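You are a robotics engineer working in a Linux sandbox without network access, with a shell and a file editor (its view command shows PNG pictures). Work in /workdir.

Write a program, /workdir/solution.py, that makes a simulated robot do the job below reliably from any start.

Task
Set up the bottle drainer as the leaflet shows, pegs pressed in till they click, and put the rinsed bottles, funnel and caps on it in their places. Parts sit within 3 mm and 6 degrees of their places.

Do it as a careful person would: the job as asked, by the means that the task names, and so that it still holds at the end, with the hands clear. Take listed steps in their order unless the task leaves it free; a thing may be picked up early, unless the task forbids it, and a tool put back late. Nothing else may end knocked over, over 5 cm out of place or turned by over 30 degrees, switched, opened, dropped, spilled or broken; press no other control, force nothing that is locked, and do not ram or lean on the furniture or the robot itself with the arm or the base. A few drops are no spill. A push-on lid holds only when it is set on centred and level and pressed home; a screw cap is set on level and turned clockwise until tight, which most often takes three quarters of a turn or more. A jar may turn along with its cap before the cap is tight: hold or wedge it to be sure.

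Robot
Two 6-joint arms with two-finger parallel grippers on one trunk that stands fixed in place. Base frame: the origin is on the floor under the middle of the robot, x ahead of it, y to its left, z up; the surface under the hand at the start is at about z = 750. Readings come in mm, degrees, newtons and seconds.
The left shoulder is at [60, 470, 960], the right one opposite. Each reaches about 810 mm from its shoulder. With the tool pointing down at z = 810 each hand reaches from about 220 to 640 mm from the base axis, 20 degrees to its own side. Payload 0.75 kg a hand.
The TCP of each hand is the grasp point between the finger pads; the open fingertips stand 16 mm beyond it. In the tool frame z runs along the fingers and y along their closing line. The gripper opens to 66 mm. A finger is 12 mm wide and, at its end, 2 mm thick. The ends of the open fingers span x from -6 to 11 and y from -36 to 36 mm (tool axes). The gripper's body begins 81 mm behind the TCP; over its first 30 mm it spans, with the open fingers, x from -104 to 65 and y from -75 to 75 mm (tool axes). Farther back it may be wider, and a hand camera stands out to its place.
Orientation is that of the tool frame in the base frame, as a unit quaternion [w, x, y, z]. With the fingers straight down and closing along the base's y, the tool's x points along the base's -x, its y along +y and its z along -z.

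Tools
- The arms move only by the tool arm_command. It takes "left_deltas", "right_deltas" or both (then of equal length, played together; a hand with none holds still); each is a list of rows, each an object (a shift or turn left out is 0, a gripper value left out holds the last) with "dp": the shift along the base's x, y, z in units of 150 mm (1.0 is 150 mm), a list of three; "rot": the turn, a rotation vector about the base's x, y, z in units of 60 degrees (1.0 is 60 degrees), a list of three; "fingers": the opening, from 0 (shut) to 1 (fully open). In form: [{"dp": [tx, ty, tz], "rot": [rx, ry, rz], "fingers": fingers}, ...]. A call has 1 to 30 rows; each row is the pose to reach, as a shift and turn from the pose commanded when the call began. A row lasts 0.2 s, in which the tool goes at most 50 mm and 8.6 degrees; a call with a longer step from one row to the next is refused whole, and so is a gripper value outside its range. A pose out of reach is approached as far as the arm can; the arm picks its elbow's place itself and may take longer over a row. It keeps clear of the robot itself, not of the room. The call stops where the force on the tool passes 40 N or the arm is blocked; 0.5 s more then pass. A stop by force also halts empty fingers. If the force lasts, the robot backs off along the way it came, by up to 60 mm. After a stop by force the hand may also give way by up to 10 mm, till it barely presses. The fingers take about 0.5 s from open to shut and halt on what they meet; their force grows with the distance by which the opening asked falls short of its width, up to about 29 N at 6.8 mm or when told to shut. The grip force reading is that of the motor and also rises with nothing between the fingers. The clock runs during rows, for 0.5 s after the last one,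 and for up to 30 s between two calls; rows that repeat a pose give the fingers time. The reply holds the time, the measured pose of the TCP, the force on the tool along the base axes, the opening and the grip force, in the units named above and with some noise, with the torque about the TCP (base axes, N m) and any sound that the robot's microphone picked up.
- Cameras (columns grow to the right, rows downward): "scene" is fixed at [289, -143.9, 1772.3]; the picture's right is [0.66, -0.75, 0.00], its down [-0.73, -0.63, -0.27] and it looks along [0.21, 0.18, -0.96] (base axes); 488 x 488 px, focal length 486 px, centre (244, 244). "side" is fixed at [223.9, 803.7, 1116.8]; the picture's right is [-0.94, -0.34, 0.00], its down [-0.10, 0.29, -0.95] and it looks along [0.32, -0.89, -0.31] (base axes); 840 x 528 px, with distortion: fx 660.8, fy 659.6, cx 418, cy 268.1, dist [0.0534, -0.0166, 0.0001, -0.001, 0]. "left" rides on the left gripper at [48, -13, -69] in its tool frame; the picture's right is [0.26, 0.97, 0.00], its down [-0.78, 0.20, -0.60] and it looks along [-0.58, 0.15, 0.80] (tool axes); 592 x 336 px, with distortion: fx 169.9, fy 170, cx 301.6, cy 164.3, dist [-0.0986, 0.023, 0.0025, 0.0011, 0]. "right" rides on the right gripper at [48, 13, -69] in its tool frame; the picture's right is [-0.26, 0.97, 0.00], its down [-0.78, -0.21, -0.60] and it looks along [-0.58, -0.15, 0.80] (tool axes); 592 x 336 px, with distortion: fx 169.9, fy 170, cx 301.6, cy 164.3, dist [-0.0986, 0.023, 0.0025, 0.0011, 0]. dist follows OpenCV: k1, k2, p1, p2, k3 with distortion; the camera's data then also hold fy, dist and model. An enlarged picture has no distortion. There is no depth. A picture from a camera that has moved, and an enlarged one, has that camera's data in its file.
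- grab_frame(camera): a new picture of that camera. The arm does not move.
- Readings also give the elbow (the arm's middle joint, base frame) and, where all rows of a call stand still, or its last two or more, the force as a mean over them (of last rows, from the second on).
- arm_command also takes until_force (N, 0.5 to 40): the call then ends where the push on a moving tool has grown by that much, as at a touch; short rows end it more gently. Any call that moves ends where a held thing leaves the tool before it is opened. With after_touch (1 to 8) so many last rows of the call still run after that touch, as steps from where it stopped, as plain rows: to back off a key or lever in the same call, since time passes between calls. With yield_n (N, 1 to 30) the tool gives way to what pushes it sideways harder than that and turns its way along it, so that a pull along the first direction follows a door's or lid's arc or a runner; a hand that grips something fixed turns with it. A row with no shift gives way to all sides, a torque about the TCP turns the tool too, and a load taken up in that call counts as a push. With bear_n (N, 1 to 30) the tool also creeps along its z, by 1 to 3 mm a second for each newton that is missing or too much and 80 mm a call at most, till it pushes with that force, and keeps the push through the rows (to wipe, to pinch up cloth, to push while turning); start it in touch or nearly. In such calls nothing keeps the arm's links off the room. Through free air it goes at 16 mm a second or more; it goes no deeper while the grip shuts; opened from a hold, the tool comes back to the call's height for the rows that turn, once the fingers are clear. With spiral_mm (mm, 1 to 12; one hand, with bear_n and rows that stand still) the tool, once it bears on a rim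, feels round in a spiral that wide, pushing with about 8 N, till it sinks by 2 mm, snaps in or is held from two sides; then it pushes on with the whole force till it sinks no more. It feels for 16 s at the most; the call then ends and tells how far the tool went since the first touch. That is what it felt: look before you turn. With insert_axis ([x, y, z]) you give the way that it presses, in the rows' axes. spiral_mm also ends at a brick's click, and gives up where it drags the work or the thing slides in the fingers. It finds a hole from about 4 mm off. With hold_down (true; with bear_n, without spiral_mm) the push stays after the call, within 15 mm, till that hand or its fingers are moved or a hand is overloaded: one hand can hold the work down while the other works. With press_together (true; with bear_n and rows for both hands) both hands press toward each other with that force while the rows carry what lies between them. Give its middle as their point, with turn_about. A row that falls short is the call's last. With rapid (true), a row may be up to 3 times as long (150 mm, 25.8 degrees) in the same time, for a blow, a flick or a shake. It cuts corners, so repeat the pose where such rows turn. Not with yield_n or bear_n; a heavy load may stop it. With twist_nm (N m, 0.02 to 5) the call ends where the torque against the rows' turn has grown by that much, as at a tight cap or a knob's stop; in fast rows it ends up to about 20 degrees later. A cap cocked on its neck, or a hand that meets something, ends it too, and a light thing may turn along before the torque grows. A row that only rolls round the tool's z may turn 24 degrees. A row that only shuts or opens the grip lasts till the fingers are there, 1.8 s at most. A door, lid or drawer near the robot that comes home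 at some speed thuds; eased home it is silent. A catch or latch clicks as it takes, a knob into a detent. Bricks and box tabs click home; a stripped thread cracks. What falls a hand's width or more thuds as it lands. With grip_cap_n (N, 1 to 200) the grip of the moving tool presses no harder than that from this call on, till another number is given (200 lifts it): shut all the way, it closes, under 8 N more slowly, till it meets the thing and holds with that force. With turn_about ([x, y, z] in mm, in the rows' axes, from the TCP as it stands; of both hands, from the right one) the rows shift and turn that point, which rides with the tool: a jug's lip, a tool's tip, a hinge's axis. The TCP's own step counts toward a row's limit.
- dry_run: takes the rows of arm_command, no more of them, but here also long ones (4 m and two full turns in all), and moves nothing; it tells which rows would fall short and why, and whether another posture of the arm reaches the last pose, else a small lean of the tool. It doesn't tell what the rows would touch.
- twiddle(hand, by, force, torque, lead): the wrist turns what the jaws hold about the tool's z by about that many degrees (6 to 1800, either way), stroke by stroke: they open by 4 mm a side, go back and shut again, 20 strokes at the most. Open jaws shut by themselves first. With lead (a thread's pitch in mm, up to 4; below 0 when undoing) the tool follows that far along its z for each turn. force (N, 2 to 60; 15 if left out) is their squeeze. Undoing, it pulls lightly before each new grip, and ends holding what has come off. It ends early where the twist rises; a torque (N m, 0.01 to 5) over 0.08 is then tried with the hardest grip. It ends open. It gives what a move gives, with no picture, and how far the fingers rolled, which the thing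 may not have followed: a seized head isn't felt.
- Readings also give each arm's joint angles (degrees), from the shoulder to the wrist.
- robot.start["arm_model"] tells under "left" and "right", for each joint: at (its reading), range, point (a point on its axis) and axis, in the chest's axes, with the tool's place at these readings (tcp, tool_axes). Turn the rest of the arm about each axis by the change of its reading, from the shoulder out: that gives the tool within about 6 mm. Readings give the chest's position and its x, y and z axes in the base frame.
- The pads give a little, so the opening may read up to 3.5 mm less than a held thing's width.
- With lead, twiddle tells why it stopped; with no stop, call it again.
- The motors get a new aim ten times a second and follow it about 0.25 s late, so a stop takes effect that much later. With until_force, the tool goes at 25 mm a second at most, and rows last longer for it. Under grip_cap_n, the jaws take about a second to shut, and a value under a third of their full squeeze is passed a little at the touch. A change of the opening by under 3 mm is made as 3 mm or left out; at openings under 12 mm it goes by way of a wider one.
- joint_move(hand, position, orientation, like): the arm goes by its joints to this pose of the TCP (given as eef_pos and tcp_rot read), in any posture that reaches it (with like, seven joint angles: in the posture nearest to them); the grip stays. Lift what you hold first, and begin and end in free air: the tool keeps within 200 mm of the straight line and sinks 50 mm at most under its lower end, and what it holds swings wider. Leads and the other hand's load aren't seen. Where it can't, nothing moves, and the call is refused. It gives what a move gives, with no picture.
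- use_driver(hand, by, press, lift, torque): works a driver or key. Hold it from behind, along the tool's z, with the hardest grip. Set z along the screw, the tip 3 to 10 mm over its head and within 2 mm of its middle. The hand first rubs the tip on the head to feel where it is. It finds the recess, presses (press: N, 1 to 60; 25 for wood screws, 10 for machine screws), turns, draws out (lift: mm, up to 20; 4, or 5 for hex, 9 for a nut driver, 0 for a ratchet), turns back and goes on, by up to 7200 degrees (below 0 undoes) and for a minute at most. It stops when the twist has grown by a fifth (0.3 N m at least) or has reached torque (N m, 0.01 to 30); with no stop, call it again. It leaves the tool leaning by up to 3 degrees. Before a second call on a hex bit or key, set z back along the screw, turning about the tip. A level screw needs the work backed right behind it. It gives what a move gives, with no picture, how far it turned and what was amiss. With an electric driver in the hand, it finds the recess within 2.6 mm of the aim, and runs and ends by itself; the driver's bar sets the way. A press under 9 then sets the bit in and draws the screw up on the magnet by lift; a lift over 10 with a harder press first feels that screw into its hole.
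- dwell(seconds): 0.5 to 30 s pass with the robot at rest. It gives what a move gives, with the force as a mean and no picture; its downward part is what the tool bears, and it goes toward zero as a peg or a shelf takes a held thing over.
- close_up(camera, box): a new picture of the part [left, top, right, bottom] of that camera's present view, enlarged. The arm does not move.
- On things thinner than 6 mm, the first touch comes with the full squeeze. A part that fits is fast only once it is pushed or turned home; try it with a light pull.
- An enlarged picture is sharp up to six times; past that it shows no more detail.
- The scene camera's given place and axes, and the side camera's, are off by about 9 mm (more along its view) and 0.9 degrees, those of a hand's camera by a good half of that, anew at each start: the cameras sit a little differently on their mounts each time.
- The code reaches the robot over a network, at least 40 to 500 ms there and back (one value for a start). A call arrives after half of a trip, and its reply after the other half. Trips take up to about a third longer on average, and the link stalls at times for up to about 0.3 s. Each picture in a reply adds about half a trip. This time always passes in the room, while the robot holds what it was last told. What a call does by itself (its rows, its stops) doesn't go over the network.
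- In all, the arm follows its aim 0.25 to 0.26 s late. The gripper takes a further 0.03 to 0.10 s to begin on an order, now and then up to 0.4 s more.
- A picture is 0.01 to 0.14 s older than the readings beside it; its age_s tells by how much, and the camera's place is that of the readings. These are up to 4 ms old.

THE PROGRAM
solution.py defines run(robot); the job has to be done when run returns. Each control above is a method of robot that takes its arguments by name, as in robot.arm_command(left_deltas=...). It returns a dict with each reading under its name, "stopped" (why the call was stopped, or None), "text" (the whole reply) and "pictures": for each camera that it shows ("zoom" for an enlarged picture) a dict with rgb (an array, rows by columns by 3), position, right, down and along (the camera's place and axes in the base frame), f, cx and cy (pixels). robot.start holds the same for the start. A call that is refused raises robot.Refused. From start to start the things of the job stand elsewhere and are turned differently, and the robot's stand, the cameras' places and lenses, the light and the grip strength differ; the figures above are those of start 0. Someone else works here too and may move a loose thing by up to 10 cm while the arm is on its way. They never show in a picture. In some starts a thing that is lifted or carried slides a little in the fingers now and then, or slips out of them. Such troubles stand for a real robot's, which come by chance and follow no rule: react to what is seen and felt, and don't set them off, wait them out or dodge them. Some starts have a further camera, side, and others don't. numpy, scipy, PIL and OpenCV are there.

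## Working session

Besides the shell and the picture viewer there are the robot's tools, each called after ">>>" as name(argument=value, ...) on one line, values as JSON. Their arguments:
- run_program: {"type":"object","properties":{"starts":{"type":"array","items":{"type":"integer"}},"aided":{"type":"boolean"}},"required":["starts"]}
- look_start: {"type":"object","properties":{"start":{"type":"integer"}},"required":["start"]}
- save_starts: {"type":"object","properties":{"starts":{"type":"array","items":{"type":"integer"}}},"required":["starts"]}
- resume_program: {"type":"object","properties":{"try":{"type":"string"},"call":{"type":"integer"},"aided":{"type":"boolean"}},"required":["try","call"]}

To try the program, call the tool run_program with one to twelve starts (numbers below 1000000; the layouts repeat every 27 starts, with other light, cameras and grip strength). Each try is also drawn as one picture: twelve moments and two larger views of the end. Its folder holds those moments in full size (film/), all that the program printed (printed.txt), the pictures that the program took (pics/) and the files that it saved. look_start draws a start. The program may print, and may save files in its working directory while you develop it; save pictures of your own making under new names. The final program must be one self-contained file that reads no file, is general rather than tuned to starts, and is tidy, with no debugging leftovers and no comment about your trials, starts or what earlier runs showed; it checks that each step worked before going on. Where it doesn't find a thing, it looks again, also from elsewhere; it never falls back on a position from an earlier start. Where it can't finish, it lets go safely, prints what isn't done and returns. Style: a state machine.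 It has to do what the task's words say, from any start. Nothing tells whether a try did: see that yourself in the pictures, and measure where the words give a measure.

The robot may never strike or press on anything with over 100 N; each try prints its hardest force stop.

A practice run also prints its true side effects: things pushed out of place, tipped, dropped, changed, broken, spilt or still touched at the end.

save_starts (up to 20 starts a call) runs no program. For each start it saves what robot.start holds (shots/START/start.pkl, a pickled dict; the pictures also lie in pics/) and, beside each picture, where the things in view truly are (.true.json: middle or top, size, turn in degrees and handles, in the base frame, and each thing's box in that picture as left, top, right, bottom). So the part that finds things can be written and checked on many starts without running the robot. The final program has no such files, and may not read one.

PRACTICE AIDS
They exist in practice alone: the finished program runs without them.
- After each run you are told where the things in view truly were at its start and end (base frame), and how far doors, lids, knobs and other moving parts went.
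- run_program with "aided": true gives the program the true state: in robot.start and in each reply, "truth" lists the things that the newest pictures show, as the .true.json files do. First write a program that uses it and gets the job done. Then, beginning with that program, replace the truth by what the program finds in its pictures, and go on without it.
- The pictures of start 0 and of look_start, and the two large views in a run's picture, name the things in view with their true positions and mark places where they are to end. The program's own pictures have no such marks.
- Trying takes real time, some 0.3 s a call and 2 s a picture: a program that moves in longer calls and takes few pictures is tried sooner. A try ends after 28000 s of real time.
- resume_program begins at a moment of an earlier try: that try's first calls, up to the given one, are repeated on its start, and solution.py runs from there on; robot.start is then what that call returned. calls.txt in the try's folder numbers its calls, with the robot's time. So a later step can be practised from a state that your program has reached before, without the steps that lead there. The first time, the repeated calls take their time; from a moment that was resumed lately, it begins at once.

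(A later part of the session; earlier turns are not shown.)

>>> run_program(starts=[2016,2043,2070,2097,2124,2151], aided=true)

```text
start 2016: the program ran to its end; ended at 892 s after 139 calls; force stops 0; side effects: dry parts is still touched; dry cap2 is still touched; dry parts does not stay where it was left; dry rail does not stay where it was left; picture: runs/033_start2016/film.png
truly, at the start (base frame, mm): bottle drainer middle [395.0, -150.0, 762.0], turned -90.0 degrees; cap rail middle [363.0, -449.0, 768.0], turned -88.0 degrees; rinsed pink bottle middle [452.0, 207.0, 771.0], turned -90.0 degrees; rinsed cap middle [260.0, -284.0, 759.0], turned -117.0 degrees; rinsed green bottle middle [452.0, 132.0, 771.0], turned -90.0 degrees; rinsed cap middle [295.0, -404.0, 763.0], turned -88.0 degrees; rinsed orange bottle middle [298.0, 132.0, 769.0], turned -90.0 degrees; rinsed cap middle [252.0, -403.0, 764.0], turned -88.0 degrees; rinsed purple bottle middle [298.0, 57.0, 769.0], turned -90.0 degrees; rinsed cap middle [299.0, -500.0, 763.0], turned -88.0 degrees; rinsed yellow bottle middle [298.0, 207.0, 769.0], turned -90.0 degrees; rinsed cap middle [301.0, -548.0, 763.0], turned -88.0 degrees; small funnel middle [460.0, 58.0, 787.0], turned -90.0 degrees; long peg middle [421.0, -347.0, 830.0], turned -88.0 degrees; long peg middle [423.0, -387.0, 830.0], turned -88.0 degrees; long peg middle [424.0, -427.0, 830.0], turned -88.0 degrees
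truly, at the end (base frame, mm): bottle drainer middle [395.0, -150.0, 762.0], turned -90.0 degrees; cap rail middle [353.0, -478.0, 813.0], turned -54.0 degrees; rinsed pink bottle middle [452.0, 207.0, 771.0], turned -90.0 degrees; rinsed cap middle [260.0, -284.0, 759.0], turned -117.0 degrees; rinsed green bottle middle [452.0, 132.0, 771.0], turned -90.0 degrees; rinsed cap middle [344.0, -519.0, 819.0], turned -67.0 degrees; rinsed orange bottle middle [298.0, 132.0, 769.0], turned -90.0 degrees; rinsed cap middle [257.0, -407.0, 799.0], turned -85.0 degrees; rinsed purple bottle middle [298.0, 57.0, 769.0], turned -90.0 degrees; rinsed cap middle [361.0, -542.0, 824.0], turned -37.0 degrees; rinsed yellow bottle middle [298.0, 207.0, 769.0], turned -90.0 degrees; rinsed cap middle [378.0, -565.0, 829.0], turned -61.0 degrees; small funnel middle [460.0, 58.0, 787.0], turned -90.0 degrees; long peg middle [433.0, -326.0, 834.0], turned -76.0 degrees; long peg middle [439.0, -363.0, 843.0], turned -93.0 degrees; long peg middle [442.0, -402.0, 853.0], turned -123.0 degrees
SUMMARY done 0/18; (16, 16, 2.5) 31s 2(0.90) z0 t2 | 107s 6(0.92) z2 t7 | 182s 12(0.94) z3 t12 | 257s 17(0.95) z4 t17 | 332s 23(0.91) z12 t24/3 | 408s 25(0.93) z15 t25/4 | 484s 26(0.91) z17 t25/4 | 560s 25(0.92) z17 t25/4 | 636s 25(0.93) z18 t25/4 | 711s 25(0.95) z17 t25/4 | 787s 26(0.98) z18 t25/4 | 815s lift z35 t8/15

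start 2043: the program ran to its end; ended at 903 s after 139 calls; force stops 0; side effects: dry parts is still touched; dry cap2 is still touched; dry parts does not stay where it was left; picture: runs/033_start2043/film.png
truly, at the start (base frame, mm): bottle drainer middle [395.0, -150.0, 762.0], turned -90.0 degrees; cap rail middle [363.0, -449.0, 768.0], turned -88.0 degrees; rinsed pink bottle middle [452.0, 207.0, 771.0], turned -90.0 degrees; rinsed cap middle [260.0, -284.0, 759.0], turned -117.0 degrees; rinsed green bottle middle [452.0, 132.0, 771.0], turned -90.0 degrees; rinsed cap middle [295.0, -404.0, 763.0], turned -88.0 degrees; rinsed orange bottle middle [298.0, 132.0, 769.0], turned -90.0 degrees; rinsed cap middle [252.0, -403.0, 764.0], turned -88.0 degrees; rinsed purple bottle middle [298.0, 57.0, 769.0], turned -90.0 degrees; rinsed cap middle [299.0, -500.0, 763.0], turned -88.0 degrees; rinsed yellow bottle middle [298.0, 207.0, 769.0], turned -90.0 degrees; rinsed cap middle [301.0, -548.0, 763.0], turned -88.0 degrees; small funnel middle [460.0, 58.0, 787.0], turned -90.0 degrees; long peg middle [421.0, -347.0, 830.0], turned -88.0 degrees; long peg middle [423.0, -387.0, 830.0], turned -88.0 degrees; long peg middle [424.0, -427.0, 830.0], turned -88.0 degrees
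truly, at the end (base frame, mm): bottle drainer middle [395.0, -150.0, 762.0], turned -90.0 degrees; cap rail middle [359.0, -460.0, 789.0], turned -93.0 degrees; rinsed pink bottle middle [452.0, 207.0, 771.0], turned -90.0 degrees; rinsed cap middle [260.0, -284.0, 759.0], turned -117.0 degrees; rinsed green bottle middle [452.0, 132.0, 771.0], turned -90.0 degrees; rinsed cap middle [295.0, -409.0, 783.0], turned -93.0 degrees; rinsed orange bottle middle [298.0, 132.0, 769.0], turned -90.0 degrees; rinsed cap middle [252.0, -405.0, 789.0], turned -94.0 degrees; rinsed purple bottle middle [298.0, 57.0, 769.0], turned -90.0 degrees; rinsed cap middle [290.0, -505.0, 793.0], turned -93.0 degrees; rinsed yellow bottle middle [298.0, 207.0, 769.0], turned -90.0 degrees; rinsed cap middle [288.0, -552.0, 798.0], turned -93.0 degrees; small funnel middle [460.0, 58.0, 787.0], turned -90.0 degrees; long peg middle [430.0, -358.0, 835.0], turned -93.0 degrees; long peg middle [428.0, -397.0, 839.0], turned -93.0 degrees; long peg middle [426.0, -437.0, 843.0], turned -93.0 degrees
SUMMARY done 0/18; (22, 22, 2.5) 31s 2(0.93) z2 t3 | 108s 6(0.90) z3 t8 | 184s -7(0.92) z4 t14 | 261s -10(0.80) z5 t14 | 337s -10(0.78) z3 t13 | 414s -9(0.80) z4 t13 | 490s -10(0.71) z3 t12 | 566s -10(0.81) z3 t12 | 642s -4(0.83) z3 t12 | 719s -10(0.82) z3 t14 | 796s -10(0.69) z3 t13 | 823s lift z25 t7/7

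start 2070: the program ran to its end; ended at 205 s after 68 calls; force stops 0; side effects: dry cap2 is still touched; picture: runs/033_start2070/film.png
truly, at the start (base frame, mm): bottle drainer middle [395.0, -150.0, 762.0], turned -90.0 degrees; cap rail middle [363.0, -449.0, 768.0], turned -88.0 degrees; rinsed pink bottle middle [453.0, 207.0, 771.0], turned -90.0 degrees; rinsed cap middle [260.0, -284.0, 759.0], turned -117.0 degrees; rinsed green bottle middle [453.0, 132.0, 771.0], turned -90.0 degrees; rinsed cap middle [295.0, -404.0, 763.0], turned -88.0 degrees; rinsed orange bottle middle [298.0, 132.0, 769.0], turned -90.0 degrees; rinsed cap middle [252.0, -404.0, 764.0], turned -88.0 degrees; rinsed purple bottle middle [298.0, 57.0, 769.0], turned -90.0 degrees; rinsed cap middle [299.0, -500.0, 763.0], turned -88.0 degrees; rinsed yellow bottle middle [298.0, 207.0, 769.0], turned -90.0 degrees; rinsed cap middle [301.0, -548.0, 763.0], turned -88.0 degrees; small funnel middle [460.0, 58.0, 787.0], turned -90.0 degrees; long peg middle [421.0, -347.0, 830.0], turned -88.0 degrees; long peg middle [423.0, -387.0, 830.0], turned -88.0 degrees; long peg middle [424.0, -427.0, 830.0], turned -88.0 degrees
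truly, at the end (base frame, mm): bottle drainer middle [395.0, -150.0, 762.0], turned -90.0 degrees; cap rail middle [377.0, -462.0, 768.0], turned -86.0 degrees; rinsed pink bottle middle [453.0, 207.0, 771.0], turned -90.0 degrees; rinsed cap middle [260.0, -284.0, 759.0], turned -117.0 degrees; rinsed green bottle middle [453.0, 132.0, 771.0], turned -90.0 degrees; rinsed cap middle [310.0, -418.0, 763.0], turned -86.0 degrees; rinsed orange bottle middle [298.0, 132.0, 769.0], turned -90.0 degrees; rinsed cap middle [272.0, -419.0, 768.0], turned -87.0 degrees; rinsed purple bottle middle [298.0, 57.0, 769.0], turned -90.0 degrees; rinsed cap middle [319.0, -512.0, 763.0], turned -87.0 degrees; rinsed yellow bottle middle [298.0, 207.0, 769.0], turned -90.0 degrees; rinsed cap middle [323.0, -559.0, 763.0], turned -87.0 degrees; small funnel middle [460.0, 58.0, 787.0], turned -90.0 degrees; long peg middle [439.0, -358.0, 830.0], turned -87.0 degrees; long peg middle [441.0, -399.0, 830.0], turned -74.0 degrees; long peg middle [444.0, -438.0, 830.0], turned -77.0 degrees
SUMMARY done 0/18; (6, 20, 2.5) 28s 6(0.97) z3 t7/1 | 90s 21(0.95) z7 t21/1 | the right arm did not get there: stopped in row 19 (right hand): the held thing left the tool; the commanded pose is now the measu

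start 2097: the program ran to its end; ended at 794 s after 213 calls; force stops 0; side effects: dry parts is still touched; dry cap2 is still touched; picture: runs/033_start2097/film.png
truly, at the start (base frame, mm): bottle drainer middle [395.0, -150.0, 762.0], turned -90.0 degrees; cap rail middle [363.0, -449.0, 768.0], turned -88.0 degrees; rinsed pink bottle middle [453.0, 207.0, 771.0], turned -90.0 degrees; rinsed cap middle [260.0, -284.0, 759.0], turned -117.0 degrees; rinsed green bottle middle [453.0, 132.0, 771.0], turned -90.0 degrees; rinsed cap middle [295.0, -404.0, 763.0], turned -88.0 degrees; rinsed orange bottle middle [298.0, 132.0, 769.0], turned -90.0 degrees; rinsed cap middle [252.0, -404.0, 764.0], turned -88.0 degrees; rinsed purple bottle middle [298.0, 57.0, 769.0], turned -90.0 degrees; rinsed cap middle [299.0, -500.0, 763.0], turned -88.0 degrees; rinsed yellow bottle middle [298.0, 207.0, 769.0], turned -90.0 degrees; rinsed cap middle [301.0, -548.0, 763.0], turned -88.0 degrees; small funnel middle [460.0, 58.0, 787.0], turned -90.0 degrees; long peg middle [421.0, -347.0, 830.0], turned -88.0 degrees; long peg middle [423.0, -387.0, 830.0], turned -88.0 degrees; long peg middle [424.0, -427.0, 830.0], turned -88.0 degrees
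truly, at the end (base frame, mm): bottle drainer middle [397.0, -141.0, 762.0], turned -88.0 degrees; cap rail middle [382.0, -448.0, 768.0], turned -54.0 degrees; rinsed pink bottle middle [453.0, 207.0, 771.0], turned -90.0 degrees; rinsed cap middle [260.0, -284.0, 759.0], turned -117.0 degrees; rinsed green bottle middle [453.0, 132.0, 771.0], turned -90.0 degrees; rinsed cap middle [335.0, -455.0, 763.0], turned -38.0 degrees; rinsed orange bottle middle [298.0, 132.0, 769.0], turned -90.0 degrees; rinsed cap middle [266.0, -430.0, 771.0], turned -62.0 degrees; rinsed purple bottle middle [298.0, 57.0, 769.0], turned -90.0 degrees; rinsed cap middle [387.0, -525.0, 763.0], turned -35.0 degrees; rinsed yellow bottle middle [298.0, 207.0, 769.0], turned -90.0 degrees; rinsed cap middle [408.0, -545.0, 763.0], turned -40.0 degrees; small funnel middle [460.0, 58.0, 787.0], turned -90.0 degrees; long peg middle [398.0, -313.0, 830.0], turned -36.0 degrees; long peg middle [415.0, -349.0, 830.0], turned -33.0 degrees; long peg middle [435.0, -381.0, 830.0], turned -27.0 degrees
SUMMARY done 0/18; (12, 24, 2.5) 27s 7(0.97) z4 t8/1 | 89s -10(0.89) z3 t13 | 151s -10(0.82) z4 t14 | 213s -10(0.84) z5 t16 | 275s -10(0.92) z7 t21 | 337s -10(0.93) z9 t30 | 399s -10(0.72) z11 t36 | 462s -10(0.63) z12 t36 | 523s -10(0.62) z13 t34 | 585s -10(0.76) z13 t33 | 648s -10(0.66) z14 t31 | the right arm did not get there: stopped in row 10 (right hand): the held thing left the tool; the commanded pose is now the measu

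start 2124: the program ran to its end; ended at 276 s after 87 calls; force stops 0; side effects: dry cap2 is still touched; picture: runs/033_start2124/film.png
truly, at the start (base frame, mm): bottle drainer middle [395.0, -150.0, 762.0], turned -90.0 degrees; cap rail middle [363.0, -449.0, 768.0], turned -88.0 degrees; rinsed pink bottle middle [453.0, 207.0, 771.0], turned -90.0 degrees; rinsed cap middle [260.0, -284.0, 759.0], turned -117.0 degrees; rinsed green bottle middle [453.0, 132.0, 771.0], turned -90.0 degrees; rinsed cap middle [295.0, -404.0, 763.0], turned -88.0 degrees; rinsed orange bottle middle [298.0, 132.0, 769.0], turned -90.0 degrees; rinsed cap middle [252.0, -404.0, 764.0], turned -88.0 degrees; rinsed purple bottle middle [298.0, 57.0, 769.0], turned -90.0 degrees; rinsed cap middle [299.0, -500.0, 763.0], turned -88.0 degrees; rinsed yellow bottle middle [298.0, 207.0, 769.0], turned -90.0 degrees; rinsed cap middle [301.0, -548.0, 763.0], turned -88.0 degrees; small funnel middle [460.0, 58.0, 787.0], turned -90.0 degrees; long peg middle [421.0, -347.0, 830.0], turned -88.0 degrees; long peg middle [423.0, -387.0, 830.0], turned -88.0 degrees; long peg middle [424.0, -427.0, 830.0], turned -88.0 degrees
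truly, at the end (base frame, mm): bottle drainer middle [395.0, -150.0, 762.0], turned -90.0 degrees; cap rail middle [370.0, -465.0, 768.0], turned -84.0 degrees; rinsed pink bottle middle [453.0, 207.0, 771.0], turned -90.0 degrees; rinsed cap middle [260.0, -284.0, 759.0], turned -117.0 degrees; rinsed green bottle middle [453.0, 132.0, 771.0], turned -90.0 degrees; rinsed cap middle [307.0, -421.0, 763.0], turned -85.0 degrees; rinsed orange bottle middle [298.0, 132.0, 769.0], turned -90.0 degrees; rinsed cap middle [273.0, -420.0, 768.0], turned -87.0 degrees; rinsed purple bottle middle [298.0, 57.0, 769.0], turned -90.0 degrees; rinsed cap middle [323.0, -513.0, 763.0], turned -86.0 degrees; rinsed yellow bottle middle [298.0, 207.0, 769.0], turned -90.0 degrees; rinsed cap middle [329.0, -561.0, 763.0], turned -87.0 degrees; small funnel middle [460.0, 58.0, 787.0], turned -90.0 degrees; long peg middle [440.0, -360.0, 830.0], turned -84.0 degrees; long peg middle [443.0, -400.0, 830.0], turned -80.0 degrees; long peg middle [444.0, -440.0, 830.0], turned -79.0 degrees
SUMMARY done 0/18; (2, 14, 2.5) 27s 5(0.90) z0 t5 | 90s 14(0.93) z3 t15 | 153s 21(0.93) z4 t21 | the right arm did not get there: stopped in row 5 (right hand): the held thing left the tool; the commanded pose is now the measur

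start 2151: the program ran to its end; ended at 232 s after 79 calls; force stops 0; side effects: none; picture: runs/033_start2151/film.png
truly, at the start (base frame, mm): bottle drainer middle [395.0, -150.0, 762.0], turned -90.0 degrees; cap rail middle [363.0, -449.0, 768.0], turned -88.0 degrees; rinsed pink bottle middle [453.0, 207.0, 771.0], turned -90.0 degrees; rinsed cap middle [260.0, -284.0, 759.0], turned -117.0 degrees; rinsed green bottle middle [453.0, 132.0, 771.0], turned -90.0 degrees; rinsed cap middle [295.0, -404.0, 763.0], turned -88.0 degrees; rinsed orange bottle middle [298.0, 132.0, 769.0], turned -90.0 degrees; rinsed cap middle [252.0, -404.0, 764.0], turned -88.0 degrees; rinsed purple bottle middle [298.0, 57.0, 769.0], turned -90.0 degrees; rinsed cap middle [299.0, -500.0, 763.0], turned -88.0 degrees; rinsed yellow bottle middle [298.0, 207.0, 769.0], turned -90.0 degrees; rinsed cap middle [301.0, -548.0, 763.0], turned -88.0 degrees; small funnel middle [460.0, 58.0, 787.0], turned -90.0 degrees; long peg middle [421.0, -347.0, 830.0], turned -88.0 degrees; long peg middle [423.0, -387.0, 830.0], turned -88.0 degrees; long peg middle [424.0, -427.0, 830.0], turned -88.0 degrees
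truly, at the end (base frame, mm): bottle drainer middle [395.0, -150.0, 762.0], turned -90.0 degrees; cap rail middle [377.0, -466.0, 768.0], turned -89.0 degrees; rinsed pink bottle middle [453.0, 207.0, 771.0], turned -90.0 degrees; rinsed cap middle [260.0, -284.0, 759.0], turned -117.0 degrees; rinsed green bottle middle [453.0, 132.0, 771.0], turned -90.0 degrees; rinsed cap middle [326.0, -378.0, 763.0], turned -88.0 degrees; rinsed orange bottle middle [298.0, 132.0, 769.0], turned -90.0 degrees; rinsed cap middle [270.0, -420.0, 768.0], turned -89.0 degrees; rinsed purple bottle middle [298.0, 57.0, 769.0], turned -90.0 degrees; rinsed cap middle [313.0, -516.0, 763.0], turned -88.0 degrees; rinsed yellow bottle middle [298.0, 207.0, 769.0], turned -90.0 degrees; rinsed cap middle [314.0, -564.0, 763.0], turned -89.0 degrees; small funnel middle [460.0, 58.0, 787.0], turned -90.0 degrees; long peg middle [439.0, -366.0, 830.0], turned -90.0 degrees; long peg middle [440.0, -406.0, 830.0], turned -89.0 degrees; long peg middle [440.0, -446.0, 830.0], turned -89.0 degrees
SUMMARY done 0/18; (6, 20, 4.5) 26s 4(0.97) z0 t5 | 86s 14(1.00) z3 t15 | 147s -10(0.90) z4 t21 | the right arm did not get there: stopped in row 7 (right hand): the held thing left the tool; the commanded pose is now the measur
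```

```bash
cd /workdir; cat src/b_shapes.py; ls runs/033_start2016 runs/033_start2016/pics | head -80; grep NOTE runs/033_start2016/trace.txt | head -40
```

```text
# ---------------------------------------------------------------- the things

TABLE, DECK, TRAY = 750.0, 770.5, 754.0
HUES = {'teal': (180, 16, .2), 'green': (108, 30, .17), 'orange': (21.5, 7, .36), 'pink': (347, 15, .2),
        'purple': (277, 28, .15), 'yellow': (46.5, 8, .46), 'red': (7, 12, .3), 'blue': (220, 14, .2)}


def likeness(rgb, colour):
    """How well white-balanced pixels match a colour, from 0 to 1."""
    hue, strength, value = np.moveaxis(cv2.cvtColor(rgb, cv2.COLOR_RGB2HSV), -1, 0)
    if colour == 'white':
        return ramp(strength, .34, .22) * ramp(value, .42, .56)
    if colour == 'pale':
        return ramp(strength, .45, .3) * (.6 * ramp(value, .16, .28) + .4 * ramp(value, .5, .8))
    if colour == 'grey':
        return ramp(strength, .36, .2) * ramp(value, .1, .18) * ramp(value, .82, .68)
    if colour == 'black':
        return ramp(strength, .42, .3) * ramp(value, .55, .42)
    middle, width, pale = HUES[colour]
    off = np.abs((hue - middle + 180) % 360 - 180)
    return ramp(off, 1.3 * width, .7 * width) * ramp(strength, pale - .06, pale + .06) * ramp(value, .1, .18)


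class Solid:
    """A box whose upright edges are rounded, as an obstacle."""

    def __init__(self, pose, half, radius=0.0):
        self.pose, self.half, self.radius = pose, np.array(half, float), radius

    def placed(self, pose):
        return Solid(pose @ self.pose, self.half, self.radius)

    def distance(self, points):
        over = np.abs((points - at(self.pose)) @ self.pose[:3, :3]) - self.half
        x, y, z = over[..., X] + self.radius, over[..., Y] + self.radius, over[..., Z]
        side = np.hypot(np.maximum(x, 0), np.maximum(y, 0)) + np.minimum(np.maximum(x, y), 0) - self.radius
        return np.hypot(np.maximum(side, 0), np.maximum(z, 0)) + np.minimum(np.maximum(side, z), 0)


def block(xs, ys, zs):
    limits = np.array([xs, ys, zs], float)
    return Solid(shift(limits.mean(1)), (limits[:, 1] - limits[:, 0]) / 2)


def open_box(x, y, wall, low, floor, rim):
    solids = [block((-x, x), (-y, y), (low, floor))]
    for way in (1, -1):
        solids.append(block(sorted((way * x, way * (x - wall))), (-y, y), (low, rim)))
        solids.append(block((-x, x), sorted((way * y, way * (y - wall))), (low, rim)))
    return solids


class Piece:
    """A convex body, given by cross-sections (height, half depth, half width, squareness)."""

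    def __init__(self, sections, y=0.0):
        angle = np.radians(np.arange(0, 360, 7.5))
        circle = np.c_[np.cos(angle), np.sin(angle)]
        rings = [np.c_[circle / np.linalg.norm(circle, power, axis=1)[:, None] * [a, b] + [0, y], z + 0 * angle]
                 for z, a, b, power in sections]
        self.corners = np.concatenate(rings)
        self.solids, self.balls = [], []
        for low, high in zip(sections, sections[1:]):
            cuts = np.linspace(low, high, 2 + int(abs(high[2] - low[2]) // 7))
            for (z0, a0, b0, _), (z1, a1, b1, power) in zip(cuts, cuts[1:]):
                a, b = max(a0, a1), max(b0, b1)
                self.solids.append(Solid(shift(0, y, (z0 + z1) / 2), (a, b, (z1 - z0) / 2), a * min(1, 2.2 / power)))
        heights, depths, widths = np.array(sections, float).T[:3]
        for z in np.linspace(heights[0], heights[-1], 2 + int(np.ptp(heights) // 7)):
            a, b = np.interp(z, heights, depths), np.interp(z, heights, widths)
            size = min(a, 4.0)
            count = 1 if b < 6 else int(b // 2) + 4
            turn = np.arange(count) * 2 * np.pi / count
            size = a if count == 1 else size
            height = np.clip(z, heights[0] + size, max(heights[-1] - size, heights[0] + size))
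            self.balls += [((a - size) * np.cos(t), y + (b - size) * np.sin(t), height, size) for t in turn]


class Slab:
    """A box. Unless it is whole, it is recognised by its top face."""

    def __init__(self, half_x, half_y, low, high, whole=False):
        xs, ys = np.linspace(-half_x, half_x, 9), np.linspace(-half_y, half_y, 13)
        zs = [low, high] if whole else [high]
        self.corners = np.r_[grid(xs, ys[[0, -1]], zs), grid(xs[[0, -1]], ys, zs)]
        self.solids = [block((-half_x, half_x), (-half_y, half_y), (low, high))]
        self.balls = grid([5 - half_x, half_x - 5], np.linspace(5 - half_y, half_y - 5, 21), [low + 5], [5])


def turned(*profile, y=0.0):
    return Piece([(z, radius, radius, 2) for z, radius in profile], y)


class Shape:
    """A thing's form. Its z points up when it is in its place; turns are those that leave it the same.

    marks are level edges within its contour: points, and directions from the light side to the dark one.
    """

    def __init__(self, kind, pieces, turns, width=0.0, marks=None):
        self.kind, self.pieces, self.width, self.marks = kind, pieces, width, marks
        self.size_doubt = {'bottle': .015, 'cap': .015, 'funnel': .01, 'peg': .01, 'rail': .005}.get(kind, 0)
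        self.turns = spin(Z, np.arange(turns) * 360.0 / turns)
        self.round, self.soft = turns > 2, kind in ('bottle', 'cap')
        self.solids = [solid for piece in pieces for solid in piece.solids]
        self.balls = np.concatenate([piece.balls for piece in pieces])
        self.corners = np.concatenate([piece.corners for piece in pieces])
        self.top = self.corners[:, Z].max()
        self.middle = (self.corners.min(0) + self.corners.max(0)) / 2

    def apart(self, first, second):
        """How far the thing's surface moves at most from one pose to another."""
        return norm(carry(first, self.corners) - carry(second, self.corners)).max()

    def labelled(self, points):
        """Which of some points on the surface a label may cover."""
        return ((self.kind == 'bottle') & (points[:, Z] > 32) & (points[:, Z] < self.top - 9)
                & (np.abs(points[:, Y]) < .4 * self.width))


def ring_marks(centre, radius, way, count=16):
    out = spin(Z, np.arange(count) * 360 / count)[:, :3, X]
    return np.c_[centre + radius * out, way * out]


def peg(length):
    return Shape('peg', [turned((-12, 2.8), (-10, 3.9), (0, 3.9)), turned((0, 8), (3, 8), (6.5, 4.6)),
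                         turned((6, 4.6), (length - 4.5, 4.6), (length, 2.7))], 24, 9)


def bottle(length, depth, width):
    a, b = depth / 2, width / 2
    body = Piece([(12.4, 11.5, 11.5, 2), (18.7, a - 1, b - 3.6, 2.3), (27, a, b, 2.7),
                  (length - 2, a, b, 2.7), (length, a - 2, b - 2, 2.7)])
    return Shape('bottle', [turned((0, 11.5), (13, 11.5)), body], 2, width)


def deck_marks():
    """The edges of the print on the deck."""
    rings = [ring_marks(hole, radius, way) for hole in HOLES for radius, way in ((10.2, -1), (8, 1), (4.4, -1))]
    lines = [grid(np.linspace(-32, 80, 10), [y - 2 * way], [0], [0], [way], [0])
             for y in np.outer([1, -1], [27.8, 41, 54.2]).ravel() for way in (1, -1)]
    return np.concatenate(rings + lines)


def rail_marks():
    """The long edges of the rail's top."""
    return np.concatenate([grid([16.8 * way], np.arange(-105, 106, 5), [RAIL_HEIGHT], [way], [0], [0])
                           for way in (1, -1)])


HOLES = grid([58, -8], [82, 0, -82], [0])
STUDS = [88.0, 44.0, 0.0, -44.0, -88.0]
TROUGH_X, TROUGH_DEPTH, RAIL_HEIGHT = -70.0, 8.0, 16.0
DRAINER = Shape('drainer', [Slab(98.2, 128.2, 0, 5)], 1, 11, deck_marks())
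LONG_PEG, SHORT_PEG = peg(132), peg(96)
BIG_BOTTLE, SMALL_BOTTLE = bottle(121, 34.4, 48), bottle(85, 31.4, 40)
FUNNEL = Shape('funnel', [turned((0, 28.5), (6, 28.5), (38, 9)), turned((37, 9), (66, 9))], 24, 18)
CAP = Shape('cap', [turned((0, 14.7), (16.5, 14.7), (18, 13.3))], 24, 29.5, ring_marks([0, 0, 18], 13.3, 1, 56))
RAIL = Shape('rail', [Slab(16.8, 109.8, 0, RAIL_HEIGHT, whole=True)]
             + [turned((16, 7), (26, 7), (29, 5), y=y) for y in STUDS], 2, 14, rail_marks())
HOLDER = Shape('holder', [Slab(13, 118, -16, 0)], 2)
PARTS_TRAY = Shape('tray', [Slab(104, 131, -12, 0)], 2)
BOTTLE_TRAY = Shape('tray', [Slab(154, 123, -12, 0)], 2)
TRAY_RIM, HOLDER_TOP, MOUTH_HEIGHT = 766.0, 770.0, 14.0


class Thing:
    """A part of the job.

    place is where it belongs on the deck, on top of base, and seat where it was put there. While it is loose,
    pose is where it lies, and slot a peg's spot along the holder.
    """

    def __init__(self, name, shape, colour, place, base=None):
        self.name, self.shape, self.colour, self.place, self.base = name, shape, colour, place, base
        self.pose = self.seat = self.slot = None
        self.done = self.clicked = self.relayed = self.fallen = False
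        self.tries = 0

    def miss(self):
        """How far the seat is from the place, in mm and in degrees."""
        off = inv(self.place) @ self.seat
        ends = np.outer([0, self.shape.top], [0, 0, 1])
        turn = np.degrees(np.arccos(min(off[Z, Z], 1)))
        if not self.shape.round:
            turn = norm(untwist(off @ self.shape.turns)[:, 3:]).min()
        return norm(carry(off, ends) - ends).max(), turn

    def within(self, limits):
        return bool(np.less(self.miss(), limits).all())


def leaflet():
    """The parts in the order of the leaflet."""
    sides = 'left', 'middle', 'right'
    back = [Thing(f'{side} long peg', LONG_PEG, 'teal', shift(hole)) for side, hole in zip(sides, HOLES[:3])]
    front = [Thing(f'{side} short peg', SHORT_PEG, 'grey', shift(hole)) for side, hole in zip(sides, HOLES[3:])]
    for k, thing in enumerate(back + front):
        thing.slot = 100.0 - 40 * k
    rail = Thing('cap rail', RAIL, 'teal', shift(TROUGH_X, 0, -TROUGH_DEPTH))
    things = back + [rail] + front + [Thing('funnel', FUNNEL, 'red', back[1].place, back[1])]
    for colour, shape, base in (('green', BIG_BOTTLE, back[2]), ('pink', BIG_BOTTLE, back[0]),
                                ('purple', SMALL_BOTTLE, front[1]), ('orange', SMALL_BOTTLE, front[0]),
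                                ('yellow', SMALL_BOTTLE, front[2])):
        things.append(Thing(f'{colour} bottle', shape, colour, base.place @ shift(0, 0, MOUTH_HEIGHT), base))
    return things + [Thing(f'cap {k + 1}', CAP, 'pale', rail.place @ shift(0, y, RAIL_HEIGHT), rail)
                     for k, y in enumerate(STUDS)]


runs/033_start2016:
calls.txt
film
film.png
log.pkl
pics
printed.txt
solution.py
trace.txt

runs/033_start2016/pics:
000_left.json
000_left.png
000_right.json
000_right.png
000_scene.json
000_scene.png
000_side.json
000_side.png
006_zoom.json
006_zoom.png
007_zoom.json
007_zoom.png
008_zoom.json
008_zoom.png
009_zoom.json
009_zoom.png
010_zoom.json
010_zoom.png
013_zoom.json
013_zoom.png
015_zoom.json
015_zoom.png
018_zoom.json
018_zoom.png
021_zoom.json
021_zoom.png
025_zoom.json
025_zoom.png
028_zoom.json
028_zoom.png
032_zoom.json
032_zoom.png
035_zoom.json
035_zoom.png
037_zoom.json
037_zoom.png
040_zoom.json
040_zoom.png
043_zoom.json
043_zoom.png
045_zoom.json
045_zoom.png
048_zoom.json
048_zoom.png
057_zoom.json
057_zoom.png
061_zoom.json
061_zoom.png
065_zoom.json
065_zoom.png
069_zoom.json
069_zoom.png
073_zoom.json
073_zoom.png
077_zoom.json
077_zoom.png
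081_zoom.json
081_zoom.png
085_zoom.json
085_zoom.png
089_zoom.json
089_zoom.png
093_zoom.json
093_zoom.png
097_zoom.json
097_zoom.png
101_zoom.json
101_zoom.png
105_zoom.json
[44 108] NOTE 31 2(0.90) z0 t2 [250.0, -404.0, 764.0] o 30.4 F [3.3, 2.2, 3.1] M [-0.62, -0.05, 0.15] grip [ -0.4  -1.6   2.3 -13.8  -0.8  -0.9]
[47 133] NOTE 56 4(0.91) z0 t4 [249.0, -405.0, 764.0] o 30.4 F [-1.6, 2.4, 1.3] M [-0.45, -0.14, 0.2] grip [ -0.4  -1.6   2.7 -14.1  -1.   -0.6]
[50 158] NOTE 81 4(0.92) z1 t5 [249.0, -404.0, 765.0] o 30.4 F [-2.9, 2.4, 1.3] M [-0.42, -0.05, -0.03] grip [ -0.7  -1.2   3.5 -15.1  -0.4  -0.2]
[53 183] NOTE 107 6(0.92) z2 t7 [250.0, -404.0, 766.0] o 30.0 F [-1.2, 1.8, -3.0] M [-0.56, 0.14, 0.02] grip [ -0.4  -1.5   2.9 -13.5  -0.5   0.1]
[56 208] NOTE 132 8(0.92) z2 t8 [252.0, -404.0, 766.0] o 30.0 F [-7.2, 2.4, 3.0] M [-0.58, 0.03, 0.14] grip [ -0.3  -1.6   2.9 -13.8  -0.3  -0.1]
[59 233] NOTE 157 10(0.94) z3 t10 [252.0, -405.0, 767.0] o 30.0 F [-4.7, 1.8, 2.5] M [-0.62, 0.07, 0.12] grip [ -0.3  -1.6   3.2 -14.1  -0.4  -0.1]
[62 258] NOTE 182 12(0.94) z3 t12 [253.0, -405.0, 767.0] o 30.0 F [-2.5, 1.7, 2.3] M [-0.57, 0.09, 0.03] grip [ -0.3  -1.6   3.3 -13.9  -0.2   0.1]
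[65 283] NOTE 207 13(0.95) z3 t13 [253.0, -405.0, 767.0] o 30.0 F [-5.2, 2.2, 2.1] M [-0.49, -0.05, -0.03] grip [ -0.3  -1.6   3.4 -14.1  -0.6  -0.1]
[68 308] NOTE 232 15(0.92) z4 t15 [252.0, -406.0, 768.0] o 30.0 F [0.9, 0.9, -1.8] M [-0.5, 0.02, 0.06] grip [ -0.3  -1.5   3.5 -13.8  -0.5  -0. ]
[71 333] NOTE 257 17(0.95) z4 t17 [252.0, -406.0, 768.0] o 30.0 F [-4.6, 2.1, 2.5] M [-0.61, 0.07, 0.17] grip [ -0.3  -1.6   3.4 -13.9  -0.5  -0.1]
[74 358] NOTE 282 18(0.94) z5 t18 [253.0, -406.0, 769.0] o 30.0 F [-4.9, 1.7, 2.7] M [-0.57, 0.07, 0.12] grip [ -0.4  -1.5   3.8 -14.5  -0.1   0.1]
[77 384] NOTE 307 20(0.97) z5 t20 [252.0, -406.0, 769.0] o 30.0 F [-4.4, 2.7, 3.1] M [-0.6, 0.07, 0.12] grip [ -0.2  -1.6   3.6 -14.   -1.   -0.1]
[80 409] NOTE 332 23(0.91) z12 t24/3 [254.0, -413.0, 776.0] o 30.0 F [-4.2, 3.0, 3.6] M [-0.68, 0.08, 0.19] grip [  0.8  -2.2  13.5 -12.6   2.3   1.2]
[83 434] NOTE 358 24(0.95) z13 t24/3 [254.0, -413.0, 777.0] o 28.5 F [-6.4, 3.2, 2.1] M [-0.32, -0.2, 0.0] grip [  0.7  -2.3  14.2 -14.9   2.8   2.5]
[86 459] NOTE 383 25(0.96) z15 t25/4 [254.0, -416.0, 779.0] o 27.7 F [-4.3, 3.0, 1.2] M [-0.41, 0.45, 0.08] grip [  0.6  -2.1  17.5 -14.9   3.    2.3]
[89 485] NOTE 408 25(0.93) z15 t25/4 [255.0, -416.0, 779.0] o 27.7 F [-3.0, 2.4, 0.6] M [-0.36, 0.36, 0.05] grip [  0.7  -2.2  17.8 -15.6   2.5   0.5]
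[92 510] NOTE 434 25(0.96) z17 t25/4 [255.0, -417.0, 781.0] o 27.7 F [-0.3, -0.3, -8.6] M [-0.36, 0.34, -0.08] grip [  0.7  -2.3  17.6 -15.3   2.9   2.4]
[95 535] NOTE 459 25(0.96) z17 t25/4 [254.0, -416.0, 781.0] o 27.7 F [0.9, 1.0, -3.3] M [-0.4, 0.4, 0.12] grip [  0.7  -2.3  17.9 -15.9   2.6   0.4]
[98 560] NOTE 484 26(0.91) z17 t25/4 [254.0, -415.0, 781.0] o 27.7 F [-3.2, 0.5, -10.3] M [-0.31, 0.34, 0.08] grip [  0.5  -2.   18.  -15.4   2.9   0.3]
[101 586] NOTE 509 25(0.93) z17 t25/4 [255.0, -417.0, 781.0] o 27.7 F [-6.0, 2.1, -0.7] M [-0.43, 0.23, -0.05] grip [  1.   -2.8  18.8 -16.8   2.8   0.5]
[104 611] NOTE 534 25(0.96) z17 t25/4 [253.0, -416.0, 781.0] o 27.7 F [7.5, -5.2, -14.9] M [0.04, 0.51, -0.07] grip [  0.9  -2.7  18.2 -15.6   2.6   0.3]
[107 636] NOTE 560 25(0.92) z17 t25/4 [254.0, -416.0, 781.0] o 27.7 F [1.5, 0.7, -8.7] M [-0.36, 0.43, 0.04] grip [  0.9  -2.7  18.4 -16.    3.2   2.1]
[110 661] NOTE 585 25(0.91) z17 t25/3 [254.0, -416.0, 781.0] o 27.7 F [1.7, -3.1, -10.1] M [0.21, -0.26, -0.19] grip [  0.8  -2.7  18.4 -16.1   3.1   0.6]
[113 687] NOTE 610 25(0.98) z17 t25/4 [254.0, -415.0, 781.0] o 27.7 F [3.8, -1.1, -12.7] M [-0.28, 0.19, -0.03] grip [  0.9  -2.5  18.4 -16.    3.1   0.2]
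[116 712] NOTE 636 25(0.93) z18 t25/4 [254.0, -415.0, 782.0] o 27.7 F [0.9, -0.2, -9.0] M [0.19, -0.15, -0.11] grip [  0.7  -2.5  18.4 -15.6   3.5   2. ]
[119 737] NOTE 661 25(0.95) z18 t25/4 [255.0, -417.0, 782.0] o 27.7 F [-2.8, 1.1, -6.6] M [-0.5, 0.22, -0.15] grip [  0.8  -2.6  18.5 -15.7   3.3   2.2]
[122 762] NOTE 686 25(0.93) z17 t24/3 [255.0, -416.0, 781.0] o 27.7 F [-1.9, 0.0, -2.6] M [-0.2, 0.27, 0.03] grip [  0.9  -2.8  18.5 -16.    3.    2.1]
[125 788] NOTE 711 25(0.95) z17 t25/4 [255.0, -416.0, 781.0] o 27.7 F [2.5, -2.3, -9.9] M [0.44, -0.11, -0.1] grip [  0.8  -2.5  18.3 -15.6   3.4   2. ]
[128 813] NOTE 736 25(0.93) z18 t25/4 [254.0, -416.0, 782.0] o 27.7 F [3.9, -1.3, -14.3] M [-0.19, 0.31, 0.08] grip [  0.8  -2.6  18.5 -15.7   3.2   2.1]
[131 838] NOTE 762 26(0.98) z18 t25/4 [255.0, -417.0, 782.0] o 27.7 F [-1.1, 1.0, -5.2] M [-0.08, -0.23, -0.2] grip [  0.8  -2.7  18.4 -15.7   3.5   2.1]
[134 864] NOTE 787 26(0.98) z18 t25/4 [256.0, -417.0, 782.0] o 27.7 F [-1.9, 1.8, -3.6] M [-0.22, 0.32, 0.05] grip [  1.   -2.9  17.9 -15.7   2.7   0.3]
[137 889] NOTE 812 25(0.90) z17 t25/4 [254.0, -416.0, 781.0] o 27.7 F [-4.0, 0.3, 0.6] M [-0.35, 0.26, -0.07] grip [  1.1  -3.   18.3 -16.6   2.4   0.1]
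[139 892] NOTE 815 lift z35 t8/15 [257.0, -407.0, 799.0] o 29.2 F [-3.5, -1.9, -6.5] M [0.97, -1.02, -0.04] grip [  1.1  -3.   18.3 -16.6   2.4   0.1]
```

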